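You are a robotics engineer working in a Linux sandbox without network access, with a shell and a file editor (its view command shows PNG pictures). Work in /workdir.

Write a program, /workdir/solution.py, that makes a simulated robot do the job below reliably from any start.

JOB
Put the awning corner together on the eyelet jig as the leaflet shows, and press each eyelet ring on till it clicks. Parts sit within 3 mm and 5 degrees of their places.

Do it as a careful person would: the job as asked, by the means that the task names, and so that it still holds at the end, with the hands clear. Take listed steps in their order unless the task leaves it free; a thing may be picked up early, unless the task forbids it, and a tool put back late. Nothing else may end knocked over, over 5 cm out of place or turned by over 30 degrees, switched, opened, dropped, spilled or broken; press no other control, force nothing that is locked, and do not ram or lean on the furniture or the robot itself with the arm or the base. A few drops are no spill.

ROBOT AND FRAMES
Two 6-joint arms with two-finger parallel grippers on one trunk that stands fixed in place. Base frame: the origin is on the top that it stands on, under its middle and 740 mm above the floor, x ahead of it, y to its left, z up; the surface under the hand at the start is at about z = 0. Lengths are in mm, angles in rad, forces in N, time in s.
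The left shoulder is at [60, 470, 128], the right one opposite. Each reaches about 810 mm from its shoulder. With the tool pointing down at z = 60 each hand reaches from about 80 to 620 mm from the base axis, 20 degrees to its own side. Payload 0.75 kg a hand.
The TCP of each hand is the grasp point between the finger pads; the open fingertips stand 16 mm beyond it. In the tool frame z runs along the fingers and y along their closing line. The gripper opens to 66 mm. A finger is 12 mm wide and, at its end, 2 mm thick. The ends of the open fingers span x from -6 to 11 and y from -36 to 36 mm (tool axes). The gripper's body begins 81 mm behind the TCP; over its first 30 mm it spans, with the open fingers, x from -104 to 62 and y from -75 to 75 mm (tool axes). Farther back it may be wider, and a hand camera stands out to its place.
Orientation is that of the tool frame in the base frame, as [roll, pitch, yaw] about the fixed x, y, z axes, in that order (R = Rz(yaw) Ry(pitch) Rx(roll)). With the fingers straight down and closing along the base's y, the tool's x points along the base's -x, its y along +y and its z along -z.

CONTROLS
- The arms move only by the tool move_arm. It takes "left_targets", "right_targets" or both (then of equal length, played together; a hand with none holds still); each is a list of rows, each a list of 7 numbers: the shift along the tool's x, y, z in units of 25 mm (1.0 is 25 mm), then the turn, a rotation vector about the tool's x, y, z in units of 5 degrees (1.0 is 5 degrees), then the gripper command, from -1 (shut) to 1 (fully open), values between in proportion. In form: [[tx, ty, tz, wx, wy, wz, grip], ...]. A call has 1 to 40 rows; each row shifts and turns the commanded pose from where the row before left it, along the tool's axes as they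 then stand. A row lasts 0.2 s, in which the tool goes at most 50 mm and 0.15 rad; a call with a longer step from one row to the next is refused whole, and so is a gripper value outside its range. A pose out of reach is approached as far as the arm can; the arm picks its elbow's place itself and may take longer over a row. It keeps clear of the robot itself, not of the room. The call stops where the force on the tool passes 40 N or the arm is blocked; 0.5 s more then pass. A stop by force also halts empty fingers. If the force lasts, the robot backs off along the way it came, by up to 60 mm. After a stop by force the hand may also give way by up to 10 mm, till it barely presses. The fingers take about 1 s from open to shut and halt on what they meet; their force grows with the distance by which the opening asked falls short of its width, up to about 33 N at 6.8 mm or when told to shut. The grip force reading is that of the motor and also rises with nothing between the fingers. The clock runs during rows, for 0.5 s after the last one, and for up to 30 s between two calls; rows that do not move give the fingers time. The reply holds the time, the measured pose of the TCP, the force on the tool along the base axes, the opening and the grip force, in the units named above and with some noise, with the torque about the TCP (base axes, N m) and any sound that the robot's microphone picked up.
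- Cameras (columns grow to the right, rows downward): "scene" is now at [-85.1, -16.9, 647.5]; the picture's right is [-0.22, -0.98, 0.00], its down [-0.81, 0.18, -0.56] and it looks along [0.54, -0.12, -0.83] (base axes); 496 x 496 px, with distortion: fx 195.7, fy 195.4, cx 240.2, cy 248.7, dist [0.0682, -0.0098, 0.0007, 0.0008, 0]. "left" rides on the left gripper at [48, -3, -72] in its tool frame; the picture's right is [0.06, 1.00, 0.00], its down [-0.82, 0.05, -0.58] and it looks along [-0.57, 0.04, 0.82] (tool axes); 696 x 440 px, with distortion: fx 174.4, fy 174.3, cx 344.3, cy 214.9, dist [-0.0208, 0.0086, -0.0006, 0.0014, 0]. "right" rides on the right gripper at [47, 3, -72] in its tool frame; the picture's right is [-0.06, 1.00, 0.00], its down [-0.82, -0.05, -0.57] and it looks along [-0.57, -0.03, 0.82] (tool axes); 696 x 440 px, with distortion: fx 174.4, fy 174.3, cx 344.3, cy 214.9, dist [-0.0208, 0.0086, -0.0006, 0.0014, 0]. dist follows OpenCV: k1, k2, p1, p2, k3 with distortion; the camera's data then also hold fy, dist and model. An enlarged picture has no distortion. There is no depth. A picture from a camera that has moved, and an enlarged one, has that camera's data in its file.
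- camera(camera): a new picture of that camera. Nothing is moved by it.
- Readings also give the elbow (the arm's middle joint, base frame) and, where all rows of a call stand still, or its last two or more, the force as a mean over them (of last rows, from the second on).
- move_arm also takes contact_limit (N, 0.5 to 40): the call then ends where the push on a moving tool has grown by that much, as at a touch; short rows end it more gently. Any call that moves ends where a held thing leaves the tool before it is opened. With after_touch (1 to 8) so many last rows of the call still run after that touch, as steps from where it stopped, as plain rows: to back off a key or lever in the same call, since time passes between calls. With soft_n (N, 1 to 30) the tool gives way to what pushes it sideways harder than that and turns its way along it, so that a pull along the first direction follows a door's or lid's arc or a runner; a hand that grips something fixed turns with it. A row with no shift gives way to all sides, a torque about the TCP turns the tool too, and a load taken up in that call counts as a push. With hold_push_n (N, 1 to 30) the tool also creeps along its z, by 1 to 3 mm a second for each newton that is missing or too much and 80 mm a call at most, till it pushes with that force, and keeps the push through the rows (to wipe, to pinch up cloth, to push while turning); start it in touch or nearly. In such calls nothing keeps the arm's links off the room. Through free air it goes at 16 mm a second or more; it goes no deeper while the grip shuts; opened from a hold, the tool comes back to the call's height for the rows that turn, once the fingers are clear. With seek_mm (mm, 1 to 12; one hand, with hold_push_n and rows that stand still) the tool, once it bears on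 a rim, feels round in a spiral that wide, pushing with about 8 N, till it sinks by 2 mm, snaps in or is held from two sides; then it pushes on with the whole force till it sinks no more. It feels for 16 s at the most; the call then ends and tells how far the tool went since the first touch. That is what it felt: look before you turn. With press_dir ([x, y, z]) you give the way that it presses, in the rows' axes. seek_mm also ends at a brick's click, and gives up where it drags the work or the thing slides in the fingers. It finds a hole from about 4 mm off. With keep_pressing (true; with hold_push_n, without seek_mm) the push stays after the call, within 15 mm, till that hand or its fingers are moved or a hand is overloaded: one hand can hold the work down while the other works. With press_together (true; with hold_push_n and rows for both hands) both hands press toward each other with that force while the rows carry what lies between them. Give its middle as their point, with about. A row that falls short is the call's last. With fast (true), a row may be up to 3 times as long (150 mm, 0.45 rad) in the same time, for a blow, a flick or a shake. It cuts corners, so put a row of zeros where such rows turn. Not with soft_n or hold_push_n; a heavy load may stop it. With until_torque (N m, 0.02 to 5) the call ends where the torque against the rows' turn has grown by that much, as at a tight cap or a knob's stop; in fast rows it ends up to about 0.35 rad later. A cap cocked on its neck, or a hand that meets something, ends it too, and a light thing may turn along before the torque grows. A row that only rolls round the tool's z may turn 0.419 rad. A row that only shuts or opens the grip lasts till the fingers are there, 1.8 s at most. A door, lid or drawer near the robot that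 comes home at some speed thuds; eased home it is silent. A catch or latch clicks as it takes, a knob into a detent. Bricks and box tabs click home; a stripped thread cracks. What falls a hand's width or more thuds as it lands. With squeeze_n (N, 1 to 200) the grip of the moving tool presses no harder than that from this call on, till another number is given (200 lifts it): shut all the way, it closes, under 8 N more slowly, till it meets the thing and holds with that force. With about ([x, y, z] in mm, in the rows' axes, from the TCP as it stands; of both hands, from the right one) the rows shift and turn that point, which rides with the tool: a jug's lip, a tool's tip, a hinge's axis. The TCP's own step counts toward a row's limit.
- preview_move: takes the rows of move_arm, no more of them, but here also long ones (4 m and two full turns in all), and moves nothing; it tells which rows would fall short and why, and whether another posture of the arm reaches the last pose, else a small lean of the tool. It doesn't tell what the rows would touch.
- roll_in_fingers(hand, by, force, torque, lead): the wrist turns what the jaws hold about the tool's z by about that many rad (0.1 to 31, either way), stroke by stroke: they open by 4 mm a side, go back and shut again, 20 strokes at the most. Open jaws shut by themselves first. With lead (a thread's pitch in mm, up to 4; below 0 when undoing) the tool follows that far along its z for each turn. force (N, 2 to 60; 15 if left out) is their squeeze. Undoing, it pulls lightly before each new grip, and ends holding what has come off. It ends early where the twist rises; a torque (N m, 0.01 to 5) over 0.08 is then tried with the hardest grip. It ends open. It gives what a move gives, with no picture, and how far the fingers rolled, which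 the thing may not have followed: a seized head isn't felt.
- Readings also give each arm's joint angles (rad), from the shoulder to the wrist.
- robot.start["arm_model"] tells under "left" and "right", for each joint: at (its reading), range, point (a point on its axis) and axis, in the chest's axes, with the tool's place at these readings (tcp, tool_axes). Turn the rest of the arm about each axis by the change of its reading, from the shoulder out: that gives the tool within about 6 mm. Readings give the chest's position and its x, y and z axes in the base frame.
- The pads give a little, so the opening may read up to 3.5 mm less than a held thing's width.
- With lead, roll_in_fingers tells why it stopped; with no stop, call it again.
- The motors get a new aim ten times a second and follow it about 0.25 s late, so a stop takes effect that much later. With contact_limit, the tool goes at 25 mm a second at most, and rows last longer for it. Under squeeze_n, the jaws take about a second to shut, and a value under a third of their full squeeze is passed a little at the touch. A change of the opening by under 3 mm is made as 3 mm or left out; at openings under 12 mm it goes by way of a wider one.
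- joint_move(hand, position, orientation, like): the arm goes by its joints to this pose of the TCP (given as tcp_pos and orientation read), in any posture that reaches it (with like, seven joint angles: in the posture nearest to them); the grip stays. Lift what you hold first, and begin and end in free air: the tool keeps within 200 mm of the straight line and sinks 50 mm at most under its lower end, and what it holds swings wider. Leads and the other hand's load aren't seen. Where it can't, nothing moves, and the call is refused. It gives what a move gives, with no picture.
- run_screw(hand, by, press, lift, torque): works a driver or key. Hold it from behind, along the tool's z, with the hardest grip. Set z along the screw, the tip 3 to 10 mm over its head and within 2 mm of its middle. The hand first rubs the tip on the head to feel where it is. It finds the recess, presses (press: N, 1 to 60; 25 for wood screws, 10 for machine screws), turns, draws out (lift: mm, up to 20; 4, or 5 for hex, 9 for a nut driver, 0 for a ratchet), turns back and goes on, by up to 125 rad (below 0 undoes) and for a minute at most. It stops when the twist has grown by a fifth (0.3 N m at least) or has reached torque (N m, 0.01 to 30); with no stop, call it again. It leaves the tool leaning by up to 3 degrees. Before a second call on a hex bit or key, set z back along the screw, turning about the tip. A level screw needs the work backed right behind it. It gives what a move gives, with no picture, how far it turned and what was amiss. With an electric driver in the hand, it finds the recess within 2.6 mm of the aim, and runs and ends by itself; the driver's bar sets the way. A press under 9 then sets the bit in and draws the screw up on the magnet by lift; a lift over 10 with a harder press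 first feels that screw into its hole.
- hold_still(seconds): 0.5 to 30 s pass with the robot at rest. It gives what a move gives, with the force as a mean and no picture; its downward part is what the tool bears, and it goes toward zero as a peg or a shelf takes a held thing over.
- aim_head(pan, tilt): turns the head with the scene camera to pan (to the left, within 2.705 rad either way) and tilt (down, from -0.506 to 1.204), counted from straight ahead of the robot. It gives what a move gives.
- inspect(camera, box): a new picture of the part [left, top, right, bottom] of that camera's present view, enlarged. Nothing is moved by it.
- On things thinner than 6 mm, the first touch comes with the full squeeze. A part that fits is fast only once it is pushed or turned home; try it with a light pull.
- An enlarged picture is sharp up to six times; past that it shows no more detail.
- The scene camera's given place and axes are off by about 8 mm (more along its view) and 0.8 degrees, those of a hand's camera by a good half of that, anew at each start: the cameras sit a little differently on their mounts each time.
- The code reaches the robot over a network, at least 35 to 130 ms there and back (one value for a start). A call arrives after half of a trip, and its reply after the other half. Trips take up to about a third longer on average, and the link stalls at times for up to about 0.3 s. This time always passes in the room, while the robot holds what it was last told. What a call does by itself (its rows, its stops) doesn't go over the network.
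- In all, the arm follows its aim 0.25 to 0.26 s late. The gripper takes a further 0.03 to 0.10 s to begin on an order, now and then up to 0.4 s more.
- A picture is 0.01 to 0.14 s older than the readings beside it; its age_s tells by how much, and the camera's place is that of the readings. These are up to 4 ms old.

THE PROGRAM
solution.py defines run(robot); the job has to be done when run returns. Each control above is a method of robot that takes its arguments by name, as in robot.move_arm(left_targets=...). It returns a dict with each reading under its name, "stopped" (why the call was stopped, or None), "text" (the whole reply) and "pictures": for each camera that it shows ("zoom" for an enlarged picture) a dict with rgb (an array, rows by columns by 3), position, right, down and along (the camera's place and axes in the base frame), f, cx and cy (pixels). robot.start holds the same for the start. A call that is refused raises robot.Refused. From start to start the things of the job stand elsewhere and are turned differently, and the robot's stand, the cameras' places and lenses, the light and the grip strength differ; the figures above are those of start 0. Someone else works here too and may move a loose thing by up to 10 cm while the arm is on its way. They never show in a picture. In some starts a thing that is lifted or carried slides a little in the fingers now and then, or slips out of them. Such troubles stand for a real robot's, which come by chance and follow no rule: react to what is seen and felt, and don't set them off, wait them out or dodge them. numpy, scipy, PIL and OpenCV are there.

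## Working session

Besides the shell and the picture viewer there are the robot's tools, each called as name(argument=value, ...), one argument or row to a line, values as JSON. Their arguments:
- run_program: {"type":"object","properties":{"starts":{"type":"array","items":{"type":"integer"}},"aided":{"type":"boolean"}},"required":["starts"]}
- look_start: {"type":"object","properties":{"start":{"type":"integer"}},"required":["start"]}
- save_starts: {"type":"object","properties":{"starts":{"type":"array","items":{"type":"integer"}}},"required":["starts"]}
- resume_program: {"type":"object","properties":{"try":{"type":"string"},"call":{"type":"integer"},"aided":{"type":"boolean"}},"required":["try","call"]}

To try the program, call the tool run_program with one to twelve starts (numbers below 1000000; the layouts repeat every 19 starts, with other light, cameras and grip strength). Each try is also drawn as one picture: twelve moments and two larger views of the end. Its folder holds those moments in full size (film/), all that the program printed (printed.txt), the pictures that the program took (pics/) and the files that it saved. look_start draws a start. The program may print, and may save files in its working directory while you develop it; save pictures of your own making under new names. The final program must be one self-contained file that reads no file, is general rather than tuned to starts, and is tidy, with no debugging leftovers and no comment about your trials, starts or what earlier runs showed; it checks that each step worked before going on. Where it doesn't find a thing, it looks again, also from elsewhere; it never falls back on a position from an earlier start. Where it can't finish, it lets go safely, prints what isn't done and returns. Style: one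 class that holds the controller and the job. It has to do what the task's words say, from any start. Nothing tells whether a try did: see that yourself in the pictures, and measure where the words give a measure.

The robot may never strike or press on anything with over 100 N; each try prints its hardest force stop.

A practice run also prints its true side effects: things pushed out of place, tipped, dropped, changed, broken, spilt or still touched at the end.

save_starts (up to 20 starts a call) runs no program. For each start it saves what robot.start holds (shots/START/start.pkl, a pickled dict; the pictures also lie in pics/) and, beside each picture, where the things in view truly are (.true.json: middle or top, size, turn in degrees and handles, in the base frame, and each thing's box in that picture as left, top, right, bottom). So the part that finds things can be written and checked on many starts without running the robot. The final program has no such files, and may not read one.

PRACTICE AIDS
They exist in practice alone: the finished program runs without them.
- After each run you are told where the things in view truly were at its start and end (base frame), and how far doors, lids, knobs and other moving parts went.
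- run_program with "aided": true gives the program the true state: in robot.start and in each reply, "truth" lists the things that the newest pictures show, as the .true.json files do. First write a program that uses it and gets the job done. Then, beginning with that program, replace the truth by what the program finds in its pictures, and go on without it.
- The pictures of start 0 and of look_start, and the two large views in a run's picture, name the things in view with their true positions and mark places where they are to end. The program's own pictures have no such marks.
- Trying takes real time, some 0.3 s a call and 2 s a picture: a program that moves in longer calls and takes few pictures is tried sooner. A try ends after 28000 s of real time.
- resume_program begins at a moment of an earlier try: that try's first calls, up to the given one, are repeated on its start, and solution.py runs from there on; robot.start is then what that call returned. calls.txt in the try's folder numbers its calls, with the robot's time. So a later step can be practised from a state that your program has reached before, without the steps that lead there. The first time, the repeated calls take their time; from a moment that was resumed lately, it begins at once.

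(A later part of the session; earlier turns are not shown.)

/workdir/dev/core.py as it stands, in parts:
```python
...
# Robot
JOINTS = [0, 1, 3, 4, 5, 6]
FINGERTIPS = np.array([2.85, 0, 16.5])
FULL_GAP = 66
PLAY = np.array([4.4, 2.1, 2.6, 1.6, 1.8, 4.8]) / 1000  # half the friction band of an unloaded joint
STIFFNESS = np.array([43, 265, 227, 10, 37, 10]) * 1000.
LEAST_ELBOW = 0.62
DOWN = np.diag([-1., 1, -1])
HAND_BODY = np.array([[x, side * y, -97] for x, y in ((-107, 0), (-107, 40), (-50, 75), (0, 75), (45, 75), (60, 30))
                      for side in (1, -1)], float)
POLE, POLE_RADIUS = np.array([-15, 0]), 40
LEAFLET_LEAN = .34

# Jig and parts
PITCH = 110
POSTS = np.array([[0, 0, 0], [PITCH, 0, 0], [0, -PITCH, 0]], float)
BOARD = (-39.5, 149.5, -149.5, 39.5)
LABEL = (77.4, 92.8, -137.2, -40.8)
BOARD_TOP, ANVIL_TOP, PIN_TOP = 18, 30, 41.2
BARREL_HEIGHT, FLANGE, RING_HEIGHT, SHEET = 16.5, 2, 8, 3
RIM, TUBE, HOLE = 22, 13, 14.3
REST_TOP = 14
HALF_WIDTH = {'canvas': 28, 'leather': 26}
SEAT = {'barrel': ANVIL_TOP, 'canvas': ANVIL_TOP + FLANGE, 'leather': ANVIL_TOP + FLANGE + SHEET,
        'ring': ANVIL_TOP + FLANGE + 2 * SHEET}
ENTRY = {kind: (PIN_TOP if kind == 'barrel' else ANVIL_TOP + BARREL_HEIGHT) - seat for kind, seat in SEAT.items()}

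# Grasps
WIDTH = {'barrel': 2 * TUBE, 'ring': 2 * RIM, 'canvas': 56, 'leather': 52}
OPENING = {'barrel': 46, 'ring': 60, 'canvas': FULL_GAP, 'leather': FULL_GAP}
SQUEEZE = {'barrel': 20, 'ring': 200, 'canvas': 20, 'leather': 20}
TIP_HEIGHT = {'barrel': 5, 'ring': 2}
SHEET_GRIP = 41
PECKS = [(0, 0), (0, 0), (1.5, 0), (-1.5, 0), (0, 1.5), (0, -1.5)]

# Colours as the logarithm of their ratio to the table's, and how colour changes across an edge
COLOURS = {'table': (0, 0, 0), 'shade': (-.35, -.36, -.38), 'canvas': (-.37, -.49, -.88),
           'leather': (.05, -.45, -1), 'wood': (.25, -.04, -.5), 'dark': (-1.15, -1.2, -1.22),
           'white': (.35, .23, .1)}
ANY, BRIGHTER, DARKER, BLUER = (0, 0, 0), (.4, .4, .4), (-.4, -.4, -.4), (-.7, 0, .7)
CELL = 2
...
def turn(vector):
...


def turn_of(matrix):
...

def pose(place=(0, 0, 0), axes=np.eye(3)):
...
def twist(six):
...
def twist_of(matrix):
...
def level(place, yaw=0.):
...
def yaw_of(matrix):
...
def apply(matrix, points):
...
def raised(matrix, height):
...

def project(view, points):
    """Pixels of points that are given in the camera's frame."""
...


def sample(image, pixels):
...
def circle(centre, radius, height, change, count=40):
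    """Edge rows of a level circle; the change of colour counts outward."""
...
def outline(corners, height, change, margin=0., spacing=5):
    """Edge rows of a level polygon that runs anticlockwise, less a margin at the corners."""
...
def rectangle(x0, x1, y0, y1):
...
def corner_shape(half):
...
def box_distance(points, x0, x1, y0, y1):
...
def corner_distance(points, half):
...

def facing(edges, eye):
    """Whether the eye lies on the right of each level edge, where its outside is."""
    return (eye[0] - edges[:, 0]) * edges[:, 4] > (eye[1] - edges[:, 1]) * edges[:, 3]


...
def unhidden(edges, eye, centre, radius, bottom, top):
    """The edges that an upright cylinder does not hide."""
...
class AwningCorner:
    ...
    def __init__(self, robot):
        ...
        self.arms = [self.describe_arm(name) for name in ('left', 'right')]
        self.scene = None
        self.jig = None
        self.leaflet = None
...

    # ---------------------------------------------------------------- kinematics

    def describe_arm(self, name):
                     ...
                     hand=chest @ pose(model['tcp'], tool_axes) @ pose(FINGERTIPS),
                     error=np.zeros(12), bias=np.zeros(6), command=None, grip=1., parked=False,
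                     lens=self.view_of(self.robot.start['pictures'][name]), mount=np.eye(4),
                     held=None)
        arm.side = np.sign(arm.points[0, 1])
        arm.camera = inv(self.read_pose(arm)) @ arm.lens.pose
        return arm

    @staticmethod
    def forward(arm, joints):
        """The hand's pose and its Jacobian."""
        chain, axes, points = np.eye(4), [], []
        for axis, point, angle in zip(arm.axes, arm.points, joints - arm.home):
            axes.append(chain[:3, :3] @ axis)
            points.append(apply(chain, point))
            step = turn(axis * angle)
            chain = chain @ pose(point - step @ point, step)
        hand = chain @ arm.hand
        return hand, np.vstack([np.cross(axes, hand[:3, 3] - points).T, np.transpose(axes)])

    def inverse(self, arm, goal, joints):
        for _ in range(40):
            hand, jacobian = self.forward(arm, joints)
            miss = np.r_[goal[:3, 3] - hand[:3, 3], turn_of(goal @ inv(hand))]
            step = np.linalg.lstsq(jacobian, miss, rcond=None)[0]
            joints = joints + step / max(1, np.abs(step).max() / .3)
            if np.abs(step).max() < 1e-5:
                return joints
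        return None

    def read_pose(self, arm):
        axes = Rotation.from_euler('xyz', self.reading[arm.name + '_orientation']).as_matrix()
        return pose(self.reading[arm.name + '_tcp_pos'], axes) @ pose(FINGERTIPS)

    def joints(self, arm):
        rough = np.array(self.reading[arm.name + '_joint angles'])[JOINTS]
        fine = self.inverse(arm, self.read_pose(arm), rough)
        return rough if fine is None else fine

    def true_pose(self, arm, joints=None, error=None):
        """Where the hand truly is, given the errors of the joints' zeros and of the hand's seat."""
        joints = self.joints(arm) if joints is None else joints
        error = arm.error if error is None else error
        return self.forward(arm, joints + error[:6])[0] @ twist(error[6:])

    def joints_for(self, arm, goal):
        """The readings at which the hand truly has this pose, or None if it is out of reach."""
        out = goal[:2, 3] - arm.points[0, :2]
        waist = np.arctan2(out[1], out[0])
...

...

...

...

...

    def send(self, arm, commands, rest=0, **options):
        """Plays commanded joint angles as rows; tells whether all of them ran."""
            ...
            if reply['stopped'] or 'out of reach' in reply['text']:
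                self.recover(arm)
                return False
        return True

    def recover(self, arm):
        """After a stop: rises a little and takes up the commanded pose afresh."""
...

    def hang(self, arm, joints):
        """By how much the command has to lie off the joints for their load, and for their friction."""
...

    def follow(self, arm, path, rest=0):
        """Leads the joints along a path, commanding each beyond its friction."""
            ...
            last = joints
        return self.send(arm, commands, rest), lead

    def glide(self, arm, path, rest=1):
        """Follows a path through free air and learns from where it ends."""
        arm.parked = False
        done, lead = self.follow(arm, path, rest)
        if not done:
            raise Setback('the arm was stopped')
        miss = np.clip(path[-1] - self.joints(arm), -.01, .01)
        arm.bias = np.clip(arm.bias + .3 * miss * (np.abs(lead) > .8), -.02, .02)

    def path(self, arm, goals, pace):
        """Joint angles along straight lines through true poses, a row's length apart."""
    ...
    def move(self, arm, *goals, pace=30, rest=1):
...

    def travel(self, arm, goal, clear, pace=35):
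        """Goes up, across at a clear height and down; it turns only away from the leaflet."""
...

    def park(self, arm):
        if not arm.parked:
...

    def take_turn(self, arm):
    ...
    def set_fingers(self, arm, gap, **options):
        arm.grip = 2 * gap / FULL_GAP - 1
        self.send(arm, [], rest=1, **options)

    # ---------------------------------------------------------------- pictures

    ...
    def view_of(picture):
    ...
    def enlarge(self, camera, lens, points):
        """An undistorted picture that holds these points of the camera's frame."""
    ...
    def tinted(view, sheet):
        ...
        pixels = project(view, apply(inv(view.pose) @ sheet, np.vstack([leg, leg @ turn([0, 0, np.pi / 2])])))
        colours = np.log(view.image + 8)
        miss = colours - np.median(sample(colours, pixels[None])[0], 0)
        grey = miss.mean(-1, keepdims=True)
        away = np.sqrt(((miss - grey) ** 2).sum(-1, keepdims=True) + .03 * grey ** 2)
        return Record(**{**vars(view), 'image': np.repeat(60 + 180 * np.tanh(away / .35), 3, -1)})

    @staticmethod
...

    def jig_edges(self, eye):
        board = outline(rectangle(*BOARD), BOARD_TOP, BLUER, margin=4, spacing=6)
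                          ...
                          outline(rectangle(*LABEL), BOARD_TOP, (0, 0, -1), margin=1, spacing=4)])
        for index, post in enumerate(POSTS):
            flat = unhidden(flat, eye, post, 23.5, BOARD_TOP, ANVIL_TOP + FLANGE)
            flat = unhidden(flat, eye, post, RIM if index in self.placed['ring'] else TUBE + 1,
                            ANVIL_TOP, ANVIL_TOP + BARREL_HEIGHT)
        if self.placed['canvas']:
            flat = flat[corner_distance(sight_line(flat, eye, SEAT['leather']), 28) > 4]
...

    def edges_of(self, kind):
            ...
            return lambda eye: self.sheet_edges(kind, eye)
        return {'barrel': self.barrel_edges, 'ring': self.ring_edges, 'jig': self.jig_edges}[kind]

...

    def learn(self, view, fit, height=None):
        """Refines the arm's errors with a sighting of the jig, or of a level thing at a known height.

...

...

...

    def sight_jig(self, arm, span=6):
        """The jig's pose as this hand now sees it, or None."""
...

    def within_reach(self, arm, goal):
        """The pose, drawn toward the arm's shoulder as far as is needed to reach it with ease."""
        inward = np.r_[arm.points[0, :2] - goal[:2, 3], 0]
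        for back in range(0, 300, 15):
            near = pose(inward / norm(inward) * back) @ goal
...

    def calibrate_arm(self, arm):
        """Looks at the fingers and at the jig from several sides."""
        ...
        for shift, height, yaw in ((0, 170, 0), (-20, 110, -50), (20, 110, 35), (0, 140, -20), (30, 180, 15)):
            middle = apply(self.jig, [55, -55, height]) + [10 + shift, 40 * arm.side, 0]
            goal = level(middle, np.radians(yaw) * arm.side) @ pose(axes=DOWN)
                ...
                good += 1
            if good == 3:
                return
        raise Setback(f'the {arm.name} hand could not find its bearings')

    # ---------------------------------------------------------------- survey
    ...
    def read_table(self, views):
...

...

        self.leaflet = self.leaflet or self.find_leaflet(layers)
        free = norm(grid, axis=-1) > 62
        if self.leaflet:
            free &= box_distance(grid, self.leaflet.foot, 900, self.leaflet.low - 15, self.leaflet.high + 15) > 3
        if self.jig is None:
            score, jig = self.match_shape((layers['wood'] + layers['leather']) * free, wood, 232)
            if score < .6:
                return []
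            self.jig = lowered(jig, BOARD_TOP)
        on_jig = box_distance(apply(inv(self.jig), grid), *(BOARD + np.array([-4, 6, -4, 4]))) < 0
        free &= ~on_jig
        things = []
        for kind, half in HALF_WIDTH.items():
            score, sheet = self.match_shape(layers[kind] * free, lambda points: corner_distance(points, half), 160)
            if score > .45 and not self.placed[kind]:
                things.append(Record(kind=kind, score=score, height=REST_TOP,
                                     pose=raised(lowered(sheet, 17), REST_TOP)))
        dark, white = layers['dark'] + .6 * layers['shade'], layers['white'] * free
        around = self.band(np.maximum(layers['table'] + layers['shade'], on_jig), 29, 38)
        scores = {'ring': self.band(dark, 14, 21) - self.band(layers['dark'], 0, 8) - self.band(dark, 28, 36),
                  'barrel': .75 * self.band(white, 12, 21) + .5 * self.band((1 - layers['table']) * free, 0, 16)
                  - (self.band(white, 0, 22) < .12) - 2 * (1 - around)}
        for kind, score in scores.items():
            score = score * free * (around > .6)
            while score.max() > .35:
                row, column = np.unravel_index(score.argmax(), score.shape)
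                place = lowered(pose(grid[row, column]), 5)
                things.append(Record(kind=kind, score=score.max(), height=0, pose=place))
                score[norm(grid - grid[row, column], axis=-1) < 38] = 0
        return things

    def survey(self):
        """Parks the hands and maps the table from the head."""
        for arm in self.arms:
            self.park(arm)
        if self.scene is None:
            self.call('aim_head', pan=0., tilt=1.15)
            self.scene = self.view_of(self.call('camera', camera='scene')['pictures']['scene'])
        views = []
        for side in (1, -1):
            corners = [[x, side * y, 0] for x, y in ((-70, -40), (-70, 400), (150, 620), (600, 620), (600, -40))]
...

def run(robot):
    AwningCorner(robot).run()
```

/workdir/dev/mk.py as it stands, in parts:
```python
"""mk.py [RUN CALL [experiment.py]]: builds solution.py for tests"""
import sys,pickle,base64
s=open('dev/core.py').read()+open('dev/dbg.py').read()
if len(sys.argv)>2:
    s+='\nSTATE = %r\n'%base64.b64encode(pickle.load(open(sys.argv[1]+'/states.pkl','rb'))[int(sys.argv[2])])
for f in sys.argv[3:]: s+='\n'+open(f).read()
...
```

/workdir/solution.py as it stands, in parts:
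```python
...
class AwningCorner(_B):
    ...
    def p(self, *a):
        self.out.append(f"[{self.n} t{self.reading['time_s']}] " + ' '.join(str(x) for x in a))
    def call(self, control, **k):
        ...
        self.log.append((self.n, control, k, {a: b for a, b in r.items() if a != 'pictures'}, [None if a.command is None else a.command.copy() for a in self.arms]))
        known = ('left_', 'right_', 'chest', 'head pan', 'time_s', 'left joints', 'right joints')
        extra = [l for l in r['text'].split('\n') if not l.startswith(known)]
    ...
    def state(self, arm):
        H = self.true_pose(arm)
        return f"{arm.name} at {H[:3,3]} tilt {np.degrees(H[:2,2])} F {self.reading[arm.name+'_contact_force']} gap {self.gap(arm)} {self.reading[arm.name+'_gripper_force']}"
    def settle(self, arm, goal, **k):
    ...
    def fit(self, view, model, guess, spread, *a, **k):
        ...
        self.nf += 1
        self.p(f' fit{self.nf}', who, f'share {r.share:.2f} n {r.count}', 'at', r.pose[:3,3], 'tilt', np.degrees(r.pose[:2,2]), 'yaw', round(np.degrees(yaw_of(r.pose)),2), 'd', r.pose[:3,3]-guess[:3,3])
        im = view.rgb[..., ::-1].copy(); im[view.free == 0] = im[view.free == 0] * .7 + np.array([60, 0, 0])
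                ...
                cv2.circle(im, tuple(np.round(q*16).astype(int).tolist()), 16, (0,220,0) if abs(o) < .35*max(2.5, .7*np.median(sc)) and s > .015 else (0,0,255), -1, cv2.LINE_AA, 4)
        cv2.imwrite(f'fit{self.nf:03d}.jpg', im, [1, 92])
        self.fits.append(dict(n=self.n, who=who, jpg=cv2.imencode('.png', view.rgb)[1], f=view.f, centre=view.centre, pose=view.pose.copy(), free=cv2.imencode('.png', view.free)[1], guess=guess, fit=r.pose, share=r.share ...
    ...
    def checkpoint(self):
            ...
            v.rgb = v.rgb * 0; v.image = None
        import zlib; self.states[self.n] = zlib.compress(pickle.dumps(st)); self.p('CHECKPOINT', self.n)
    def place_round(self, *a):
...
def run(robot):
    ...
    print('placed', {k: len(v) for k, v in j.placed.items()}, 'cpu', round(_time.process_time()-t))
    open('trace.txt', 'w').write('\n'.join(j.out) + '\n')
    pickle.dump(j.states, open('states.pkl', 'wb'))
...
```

View /workdir/dev/a.png

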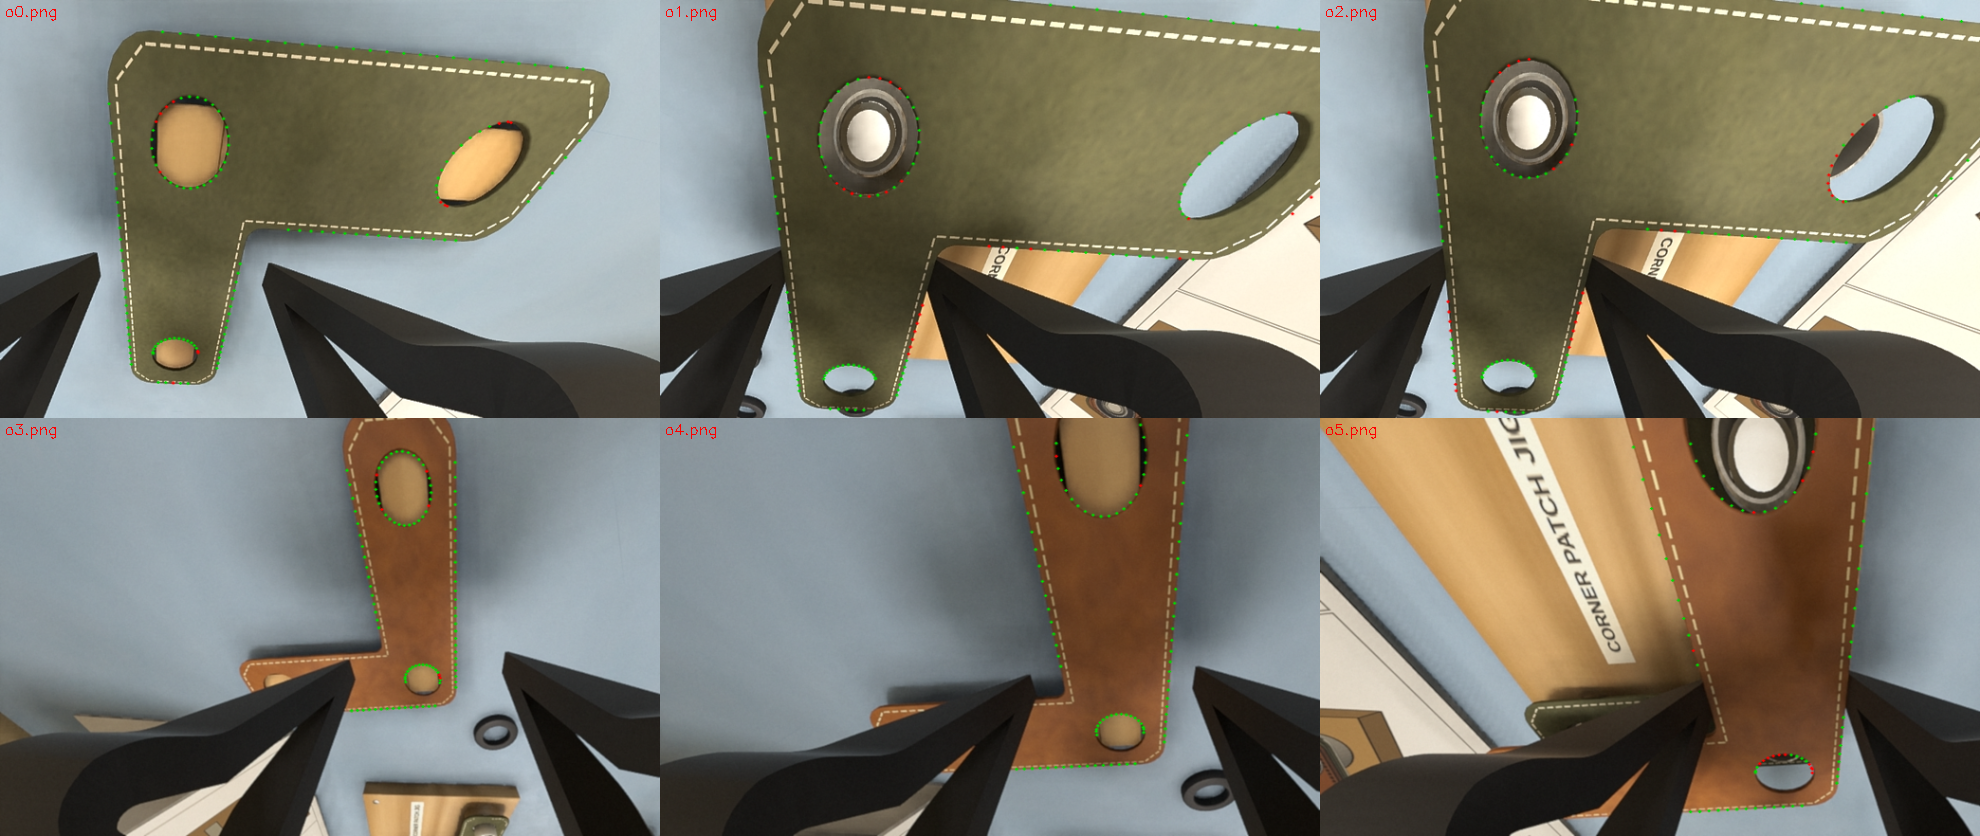

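```bash
cd /workdir; cp dev/core.py dev/core_v1.py; python3 - <<'E'
s=open('dev/core.py').read()
def rep(a,b):
    global s
    assert s.count(a)==1,(s.count(a),a)
    s=s.replace(a,b)
def between(a,b,new):
    global s
    i=s.index(a); j=s.index(b,i) if b else len(s)
    s=s[:i]+new+s[j:]

between('# Robot\n','# Colours as','''# Robot
JOINTS = [0, 1, 3, 4, 5, 6]
FINGERTIPS = np.array([2.85, 0, 16.5])
FULL_GAP = 66
PLAY = np.array([4.4, 2.1, 2.6, 1.6, 1.8, 4.8]) / 1000      # half the friction band of an unloaded joint
STIFFNESS = np.array([43, 265, 227, 10, 37, 10]) * 1000.    # N mm per rad
MOST_STRETCH, MOST_ROLL, LEAST_ELBOW = 590, 2.6, .36
DOWN = np.diag([-1., 1, -1])
HAND_BODY = np.array([[x, side * y, -97] for x, y in ((-107, 0), (-107, 40), (-50, 75), (0, 75), (45, 75), (60, 30))
                      for side in (1, -1)], float)
POLE, POLE_RADIUS = np.array([-15, 0]), 40
LEAFLET_LEAN = .34

# Jig and parts, the latter in the leaflet's order
NEEDED = {'barrel': 3, 'canvas': 1, 'leather': 1, 'ring': 3}
PITCH = 110
POSTS = np.array([[0, 0, 0], [PITCH, 0, 0], [0, -PITCH, 0]], float)
MIDDLE = np.array([PITCH / 2, -PITCH / 2, 0])
BOARD = (-39.5, 149.5, -149.5, 39.5)
LABEL = (77.4, 92.8, -137.2, -40.8)
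BOARD_TOP, ANVIL_TOP, PIN_TOP, TUBE_TOP = 18, 30, 41.2, 47.2
FLANGE, RING_HEIGHT, SHEET, BATTEN = 2.5, 8, 3, 14
RIM, TUBE, BORE, HOLE = 22, 13, 10.9, 14
HALF_WIDTH = {'canvas': 28, 'leather': 26}
SEAT = {'barrel': ANVIL_TOP, 'canvas': ANVIL_TOP + FLANGE, 'leather': ANVIL_TOP + FLANGE + SHEET,
        'ring': ANVIL_TOP + FLANGE + 2 * SHEET}
ENTRY = {kind: (PIN_TOP if kind == 'barrel' else TUBE_TOP) - seat for kind, seat in SEAT.items()}

# Grasps
WIDTH = {'barrel': 2 * TUBE, 'canvas': 56, 'leather': 52, 'ring': 2 * RIM}
OPENING = {'barrel': 46, 'canvas': FULL_GAP, 'leather': FULL_GAP, 'ring': 60}
SQUEEZE = {'barrel': 20, 'canvas': 20, 'leather': 20, 'ring': 200}
TIP_HEIGHT = {'barrel': 5.5, 'canvas': -5.5, 'leather': -5, 'ring': 2.3}
SHEET_GRIP = 41
LEANS = np.radians([0, 10, 20])
PECKS = [(0, 0), (0, 0), (1.2, 0), (-1.2, 0), (0, 1.2), (0, -1.2)]
MOST_SETBACKS = 16

''')
rep('''def facing(edges, eye):
    """Whether the eye lies on the right of each level edge, where its outside is."""
    return (eye[0] - edges[:, 0]) * edges[:, 4] > (eye[1] - edges[:, 1]) * edges[:, 3]
''','''def wall_shown(edges, eye):
    """How wide the wall under each level edge shows, per mm of its height; its outside is on the right."""
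    return ((eye[0] - edges[:, 0]) * edges[:, 4] - (eye[1] - edges[:, 1]) * edges[:, 3]) / (eye[2] - edges[:, 2])


def facing(edges, eye):
    return wall_shown(edges, eye) > 0
''')
rep('''def project(view, points):''','''def tilt_of(matrix):
    return np.arccos(np.clip(matrix[2, 2], -1, 1))


def leaning(lean):
    """A hand that points down and leans along x, with its camera on the lower side."""
    return pose(axes=turn([0, -lean, 0]) @ DOWN)


def project(view, points):''')
between('        self.scene = None\n','    # ---------------------------------------------------------------- kinematics','''        self.scene = self.jig = self.jig_from_head = self.leaflet = None
        self.doubt = np.diag(np.r_[([.045] * 6 + [1.5] * 3 + [.008] * 3) * 2, 12, 12, .03] ** 2)
        self.loose, self.lost, self.not_found = [], [], []
        self.placed = {kind: set() for kind in NEEDED}
        self.clicks = 0

''')
rep('''command=None, grip=1., parked=False,
                     lens=self.view_of(self.robot.start['pictures'][name]), mount=np.eye(4),
                     held=None)
        arm.side = np.sign(arm.points[0, 1])
''','''command=None, grip=1., held=None,
                     lens=self.view_of(self.robot.start['pictures'][name]), mount=np.eye(4),
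                     parked=False, adrift=False, calibrated=False)
        arm.side = np.sign(arm.points[0, 1])
        arm.wrist = apply(inv(arm.hand), arm.points[4])
''')
between('    def joints_for(self','    def send(self','''    @staticmethod
    def posture(arm, hand):
        """Roughly the waist's and the wrist's turn, and how far the wrist is from the shoulder."""
        out = apply(hand, arm.wrist) - arm.points[1]
        waist = np.arctan2(out[1], out[0])
        return waist, (yaw_of(hand @ pose(axes=DOWN)) - waist + np.pi) % (2 * np.pi) - np.pi, norm(out)

    def joints_for(self, arm, goal):
        """The readings at which the hand truly has this pose, or None if it is out of reach."""
        waist, roll, _ = self.posture(arm, goal)
        seed = np.array([-arm.side * waist, .2, 1.2, 0, 1.7, roll * np.sign(arm.axes[5, 2])])
        joints = self.inverse(arm, goal @ inv(twist(arm.error[6:])), seed)
        if joints is None:
            return None
        joints = joints - arm.error[:6]
        within = (joints > arm.limits[:, 0] + .06) & (joints < arm.limits[:, 1] - .06)
        return joints if within.all() and joints[2] > LEAST_ELBOW else None

    def reaches(self, arm, *hands):
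        postures = (self.posture(arm, hand) for hand in hands)
        return all(abs(roll) < MOST_ROLL and 200 < stretch < MOST_STRETCH for _, roll, stretch in postures)

    def within_reach(self, arm, goal):
        """The pose, drawn toward the arm's shoulder as far as is needed to reach it with ease."""
        inward = np.r_[arm.points[0, :2] - goal[:2, 3], 0]
        for back in range(0, 400, 10):
            near = pose(inward / norm(inward) * back) @ goal
            if self.posture(arm, near)[2] < MOST_STRETCH:
                return near
        raise RuntimeError('a pose is out of reach')

    # ---------------------------------------------------------------- motion

    def call(self, control, **arguments):
        reply = getattr(self.robot, control)(**arguments)
        if 'left_tcp_pos' in reply:
            self.reading = reply
        heard = ' '.join(line for line in reply['text'].splitlines() if line.startswith('heard'))
        self.clicks += 'snap' in heard or 'click' in heard
        return reply

    def gap(self, arm):
        return self.reading[arm.name + '_finger_gap']

    def anchor(self, arm):
        """Commands the present pose by the joints, which leaves the commanded pose known."""
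        joints = self.joints(arm) + self.hang(arm, self.joints(arm))[0]
        tool = self.forward(arm, joints)[0] @ pose(-FINGERTIPS)
        self.call('joint_move', hand=arm.name, position=tool[:3, 3].tolist(),
                  orientation=Rotation.from_matrix(tool[:3, :3]).as_euler('xyz').tolist(),
                  like=np.insert(joints, 2, 0).tolist())
        arm.command, arm.adrift = joints, False

''')
rep('''                self.recover(arm)
''','''                arm.command, arm.adrift = self.joints(arm), True
''')
between('    def recover(self','    def hang(self','')
rep('''        hand, jacobian = self.forward(arm, joints)
        reach, forearm = np.abs(jacobian[2, 1:3])
''','''        reach, forearm = np.abs(self.forward(arm, joints)[1][2, 1:3])
''')
rep('''        return self.send(arm, commands, rest), lead
''','''        arm.parked = False
        if not self.send(arm, commands, rest):
            raise RuntimeError(f'the {arm.name} arm was stopped')
        return lead
''')
rep('''        arm.parked = False
        done, lead = self.follow(arm, path, rest)
        if not done:
            raise Setback('the arm was stopped')
''','''        lead = self.follow(arm, path, rest)
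''')
between('    def travel(self','    def park(self','''    def descend(self, arm, goal, pace, beyond=0.):
        """Goes down to a pose where it may touch something; tells how far above it the hand stays."""
        self.follow(arm, self.path(arm, [raised(goal, -beyond)], pace), rest=2)
        return self.true_pose(arm)[2, 3] - goal[2, 3]

    def rise(self, arm, height, pace=12):
        self.move(arm, self.within_reach(arm, raised(self.true_pose(arm), height)), pace=pace, rest=2)

    def travel(self, arm, goal, clear, pace=35):
        """Goes up, across at a clear height and down; it turns or carries a sheet well off the leaflet."""
        if arm.adrift:
            self.follow(arm, self.path(arm, [self.within_reach(arm, raised(self.true_pose(arm), 30))], 12))
            self.anchor(arm)
        here = self.true_pose(arm)
        height = max(clear, min(here[2, 3], goal[2, 3]))
        ends = [self.within_reach(arm, raised(end, max(0, height - end[2, 3]))) for end in (here, goal)]
        margin = 90 if norm(turn_of(inv(here) @ goal)) > .3 else 0
        if arm.held and arm.held.kind in HALF_WIDTH:
            margin = 145
        if self.leaflet and margin:
            ends[1:1] = [pose([min(0, self.leaflet.foot - margin - end[0, 3]), 0, 0]) @ end for end in ends]
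        ends = [end for end in ends if self.joints_for(arm, end) is not None] + [goal]
        kept = [end for before, end in zip([here] + ends, ends) if not np.allclose(before, end)]
        self.move(arm, *(kept or [goal]), pace=pace, rest=2)

''')
rep("        self.send(arm, [], rest=1, **options)\n","        self.send(arm, [], rest=1, **options)\n        self.send(arm, [], rest=2)\n")
rep('''        colours = np.log(view.image + 8)
        miss = colours - np.median(sample(colours, pixels[None])[0], 0)
''','''        colours = cv2.GaussianBlur(np.log(np.float32(view.rgb) + 8), (0, 0), .5)
        miss = colours - np.median(sample(colours, pixels[None])[0], 0)
''')
rep('''        return Record(**{**vars(view), 'image': np.repeat(60 + 180 * np.tanh(away / .35), 3, -1)})
''','''        image = cv2.GaussianBlur(np.repeat(100 + 140 * np.tanh(away / .5), 3, -1), (0, 0), .6)
        return Record(**{**vars(view), 'image': image})
''')
between('    @staticmethod\n    def barrel_top','    def jig_edges','''    @staticmethod
    def barrel_edges(eye):
        flange = unhidden(circle((0, 0), RIM, FLANGE, ANY, 60), eye, np.zeros(2), TUBE + .5, FLANGE,
                          TUBE_TOP - ANVIL_TOP)
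        return np.vstack([flange, circle((0, 0), BORE, TUBE_TOP - ANVIL_TOP, BRIGHTER)])

    @staticmethod
    def ring_edges(eye):
        outer, inner = circle((0, 0), RIM, 6.2, BRIGHTER, 60), circle((0, 0), 13.3, 1.3, DARKER)
        outer[facing(outer, eye), 2] = 0
        inner[facing(inner, eye), 2] = RING_HEIGHT
        return np.vstack([outer, inner])

    @staticmethod
    def sheet_edges(kind, eye):
        """The edges of a sheet in a tinted picture, less those whose wall shows."""
        holes = np.vstack([circle(post, HOLE, SHEET, BRIGHTER, 32) for post in POSTS])
        holes[:, 3:6] *= -1
        edges = np.vstack([outline(corner_shape(HALF_WIDTH[kind]), SHEET, BRIGHTER, margin=15), holes])
        walls = wall_shown(edges, eye)
        edges[walls > 0, 2] = SHEET / 2
        return edges[walls < .25]

    def post_edges(self, index, eye):
        centre = POSTS[index]
        if index not in self.placed['barrel']:
            foot = circle(centre, 10.1, ANVIL_TOP, ANY, 24)
            base = unhidden(circle(centre, 22.5, ANVIL_TOP, (0, 0, -1)), eye, centre, 10, ANVIL_TOP, PIN_TOP)
            return np.vstack([circle(centre, 8, PIN_TOP, ANY, 24), foot[facing(foot, eye)], base])
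        if self.placed['canvas']:
            around = circle(centre, TUBE, TUBE_TOP - 2, DARKER, 24)
            around = around[wall_shown(around, eye) < .05]
        else:
            around = unhidden(circle(centre, RIM, SEAT['canvas'], (0, 0, -1)), eye, centre, TUBE + .5,
                              SEAT['canvas'], TUBE_TOP)
        return np.vstack([circle(centre, BORE, TUBE_TOP, BRIGHTER), around])

''')
rep('''            flat = unhidden(flat, eye, post, RIM if index in self.placed['ring'] else TUBE + 1,
                            ANVIL_TOP, ANVIL_TOP + BARREL_HEIGHT)
''','''            flat = unhidden(flat, eye, post, TUBE + 1, ANVIL_TOP, TUBE_TOP)
''')
rep("        for index, post in enumerate(POSTS):\n            flat","        for post in POSTS:\n            flat")
rep("        return {'barrel': self.barrel_edges, 'ring': self.ring_edges, 'jig': self.jig_edges}[kind]","        return self.barrel_edges if kind == 'barrel' else self.ring_edges")
between('    def learn(self','    def sight_jig','''    def learn(self, view, fit):
        """Refines both arms' errors and the jig's pose with a sighting of it; returns that sighting."""
        arm = view.arm
        in_hand = inv(self.true_pose(arm, view.joints)) @ fit.pose
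        noise = fit.covariance + np.diag([.7, .7, .7, .004, .004, .004]) ** 2
        own = slice(0, 12) if arm is self.arms[0] else slice(12, 24)

        def misses(state):
            seen = self.true_pose(arm, view.joints, state[own]) @ in_hand
            return twist_of(inv(seen) @ level([*state[24:26], 0], state[26]))

        state = prior = np.r_[self.arms[0].error, self.arms[1].error, self.jig[:2, 3], yaw_of(self.jig)]
        for _ in range(3):
            miss = misses(state)
            slope = np.array([misses(state + nudge) - miss for nudge in np.eye(27) * 1e-5]).T / 1e-5
            surprise, weight = miss + slope @ (prior - state), inv(slope @ self.doubt @ slope.T + noise)
            gain = self.doubt @ slope.T @ weight
            state = prior - gain @ surprise
        if surprise @ weight @ surprise > 60:
            return None
        self.doubt = self.doubt - gain @ slope @ self.doubt
        self.arms[0].error, self.arms[1].error = state[:12], state[12:24]
        self.jig = level([*state[24:26], 0], state[26])
        return self.true_pose(arm, view.joints) @ in_hand

''')
between('    def within_reach(self, arm, goal):\n        """The pose, drawn toward the arm\'s shoulder as far as is needed to reach it with ease."""\n        inward = np.r_[arm.points[0, :2] - goal[:2, 3], 0]\n        for back in range(0, 300','    def calibrate_arm','')
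rep("apply(self.jig, [55, -55, height]) + [10 + shift, 40 * arm.side, 0]","apply(self.jig, MIDDLE) + [10 + shift, 40 * arm.side, height]")
rep("            if good == 3:\n                return\n","            if good == 3:\n                arm.calibrated = True\n                return\n")

between('        self.leaflet = self.leaflet or self.find_leaflet(layers)','def run(robot)','''        self.leaflet = self.leaflet or self.find_leaflet(layers)
        free = norm(grid, axis=-1) > 62
        if self.leaflet:
            free &= box_distance(grid, self.leaflet.foot, 900, self.leaflet.low - 15, self.leaflet.high + 15) > 3
        if self.jig is None:
            score, jig = self.match_shape((layers['wood'] + layers['leather']) * free, wood, 232)
            if score < .6:
                return []
            self.jig = lowered(jig, BOARD_TOP)
        things = []
        for kind, half in HALF_WIDTH.items():
            score, sheet = self.match_shape(layers[kind] * free, lambda points: corner_distance(points, half), 160)
            if score > .45:
                height = SEAT[kind] + 6 if self.over_jig(apply(sheet, MIDDLE)) else BATTEN
                things.append(Record(kind=kind, pose=raised(lowered(sheet, height + SHEET), height)))
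        on_jig = box_distance(apply(inv(self.jig), grid), *(BOARD + np.array([-4, 6, -4, 4]))) < 0
        free &= ~on_jig
        dark, white = layers['dark'] + .6 * layers['shade'], layers['white'] * free
        around = self.band(np.maximum(layers['table'] + layers['shade'], on_jig), 29, 38)
        scores = {'ring': self.band(dark, 14, 21) - self.band(layers['dark'], 0, 8) - self.band(dark, 28, 36),
                  'barrel': .75 * self.band(white, 12, 21) + .5 * self.band((1 - layers['table']) * free, 0, 16)
                  - (self.band(white, 0, 22) < .12) - 2 * (1 - around)}
        for kind, score in scores.items():
            score = score * free * (around > .6)
            while score.max() > .42:
                row, column = np.unravel_index(score.argmax(), score.shape)
                things.append(Record(kind=kind, pose=lowered(pose(grid[row, column]), 5)))
                score[norm(grid - grid[row, column], axis=-1) < 38] = 0
        return [thing for thing in things if self.missing(thing.kind)
                and sum(norm(thing.pose[:2, 3] - place) < 20 for place in self.not_found) < 2]

    def survey(self):
        """Parks the hands and maps the table from the head."""
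        for arm in self.arms:
            self.park(arm)
        if self.scene is None:
            self.call('aim_head', pan=0., tilt=1.15)
            self.scene = self.view_of(self.call('camera', camera='scene')['pictures']['scene'])
        views = []
        for side in (1, -1):
            corners = [[x, side * y, 0] for x, y in ((-70, -40), (-70, 400), (150, 620), (600, 620), (600, -40))]
            views.append(self.enlarge('scene', self.scene, apply(inv(self.scene.pose), corners)))
            if self.jig_from_head is not None:
                views[-1].pose = pose(apply(self.jig, MIDDLE) - self.jig_from_head) @ views[-1].pose
        known = self.jig is not None
        self.loose = self.read_table(views)
        if self.jig is not None and not known:
            self.jig_from_head = apply(self.jig, MIDDLE)

    def add_loose(self, thing):
        """Notes a part, unless it is known already."""
        same = (other.kind == thing.kind and (thing.kind in HALF_WIDTH or norm(other.pose[:2, 3] - thing.pose[:2, 3]) < 30)
                for other in self.loose)
        if not any(same):
            self.loose.append(thing)

    def survey_closely(self):
        """Maps the table with each hand's camera, for what the head does not see."""
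        for arm in self.arms:
            self.take_turn(arm)
            self.travel(arm, level([290, 130 * arm.side, 290], 0) @ leaning(-.15), 110)
            corners = [[x, y * arm.side, 0] for x in (20, 560) for y in (-250, 600)]
            for thing in self.read_table([self.look(arm, np.array(corners, float))]):
                self.add_loose(thing)

    def hunt(self, kind):
        """Looks for a part that the head does not see: where it was lost, on the jig, and all over."""
        spots = [] if kind in HALF_WIDTH else self.lost[-1:] + [*apply(self.jig, [MIDDLE, *POSTS])]
        for spot in spots:
            arm = min(self.arms, key=lambda arm: norm(spot[:2] - arm.points[0, :2]))
            self.take_turn(arm)
            arm.grip = 1.
            over = [min(spot[0] + 25, self.jig[0, 3] + PITCH), spot[1], 135]
            self.travel(arm, self.within_reach(arm, pose(over, DOWN)), 110)
            thing = Record(kind=kind, pose=level([*spot[:2], 0]))
            if self.sight_part(arm, thing, 75, anywhere=True) and not self.note_seated(thing):
                self.add_loose(thing)
            if len(self.known(kind)) >= self.missing(kind):
                return
        self.survey_closely()

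    # ---------------------------------------------------------------- planning

    def missing(self, kind):
        return NEEDED[kind] - len(self.placed[kind])

    def known(self, kind):
        return [thing for thing in self.loose if thing.kind == kind]

    def seat(self, kind, index=0):
        return self.jig @ pose(POSTS[index] + [0, 0, SEAT[kind]])

    def over_jig(self, point):
        return box_distance(apply(inv(self.jig), point), *BOARD) < 10

    def room_at(self, points, without=None):
        """How far points are from the jig and from the loose parts, where these are in the way."""
        local = apply(inv(self.jig), points)
        room = norm(local[..., None, :2] - POSTS[:, :2], axis=-1).min(-1) - RIM
        room = np.where(local[..., 2] < BOARD_TOP, box_distance(local, *BOARD), room)
        for thing in self.loose:
            if thing is not without:
                local = apply(inv(thing.pose), points)
                room = np.minimum(room, corner_distance(local, HALF_WIDTH[thing.kind])
                                  if thing.kind in HALF_WIDTH else norm(local[..., :2], axis=-1) - RIM)
        return room

    def crowding(self, hand):
        """The cost of the hand's body coming near the pole or the leaflet."""
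        body = apply(hand, HAND_BODY)
        room = norm(body[:, :2] - POLE, axis=1) - POLE_RADIUS
        if self.leaflet:
            face = self.leaflet.foot + LEAFLET_LEAN * body[:, 2]
            room = np.minimum(room, np.max([face - body[:, 0], self.leaflet.low - body[:, 1],
                                            body[:, 1] - self.leaflet.high], 0))
        return max(0, 45 - room.min()) ** 2 / 50

    def awkwardness(self, arm, hand, thing=None):
        """The cost of a hand's pose: a twisted or stretched arm, and want of room for body and fingers."""
        if not self.reaches(arm, hand, raised(hand, 35)):
            return np.inf
        _, roll, stretch = self.posture(arm, hand)
        cost = roll ** 2 + (max(0, stretch - 530) / 25) ** 2 + self.crowding(hand)
        if thing is None:
            return cost + self.crowding(raised(hand, 30) @ pose([-32, 0, 0]))
        half = OPENING[thing.kind] / 2 + 5
        tips = apply(hand, [[x, side * half, 0] for x in (-7, 9) for side in (1, -1)])
        return cost + max(0, 20 - self.room_at(tips, thing).min()) ** 2 / 12

    def round_grasp(self, arm, kind, place, lean, thing=None):
        """The cost of the best grasp of a barrel or ring, and the hand's pose in its frame."""
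        grasps = [level((0, 0, TIP_HEIGHT[kind] + 3), yaw) @ leaning(lean) @ pose([0, 0, 3 - 5 * np.tan(lean)])
                  for yaw in np.radians(np.arange(0, 360, 12))]
        costs = [self.awkwardness(arm, place @ grasp, thing) for grasp in grasps]
        return min(costs) + 10 * lean, grasps[np.argmin(costs)]

    def free_spot(self, arms, without=None):
        """A free place on the table that these hands reach."""
        spots = np.array([[x, y, 0] for x in range(90, 420, 12) for y in range(-300, 301, 12)], float)
        room = np.minimum(self.room_at(spots, without), norm(spots[:, :2] - POLE, axis=1) - 95)
        far = np.max([norm(spots[:, :2] - arm.points[0, :2], axis=1) for arm in arms], 0)
        return level(spots[np.argmin(np.maximum(far, 450) - 6 * np.minimum(room, 52))])

    def plan_round(self, kind):
        """Which hand takes which barrel or ring how, and to which post; a post of None means a handover."""
        things = self.known(kind)[:self.missing(kind)]
        posts = [index for index in range(3) if index not in self.placed[kind]]
        ways = list(product(self.arms, LEANS))
        picks = [[self.round_grasp(arm, kind, thing.pose, lean, thing) for arm, lean in ways] for thing in things]
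        puts = {index: [self.round_grasp(arm, kind, self.seat(kind, index), lean)[0] for arm, lean in ways]
                for index in posts}

        def route(thing, pick, index):
            length = norm(thing.pose[:2, 3] - self.seat(kind, index)[:2, 3]) / 100
            return min((Record(cost=cost + length + extra, arm=arm, thing=thing, grasp=grasp, lean=lean, index=post)
                        for (arm, lean), (cost, grasp), put in zip(ways, pick, puts[index])
                        for extra, post in ((put, index), (45, None))), key=lambda step: step.cost)

        plans = [[route(*step) for step in zip(things, picks, order)] for order in permutations(posts, len(things))]
        plan = min(plans, key=lambda steps: sum(min(step.cost, 1000) for step in steps))
        step = min(plan, key=lambda step: step.cost + 3 * step.arm.parked - 500 * self.over_jig(step.thing.pose[:3, 3]))
        if step.cost == np.inf:
            raise RuntimeError(f'a {kind} is out of reach')
        return step

    def plan_sheet(self, thing):
        """The hand, and its pose in the sheet's frame, that serve both to take it and to lay it."""
        options = []
        for arm, leg, flip, lean in product(self.arms, (0, -np.pi / 2), (0, np.pi), np.radians(range(-24, 25, 8))):
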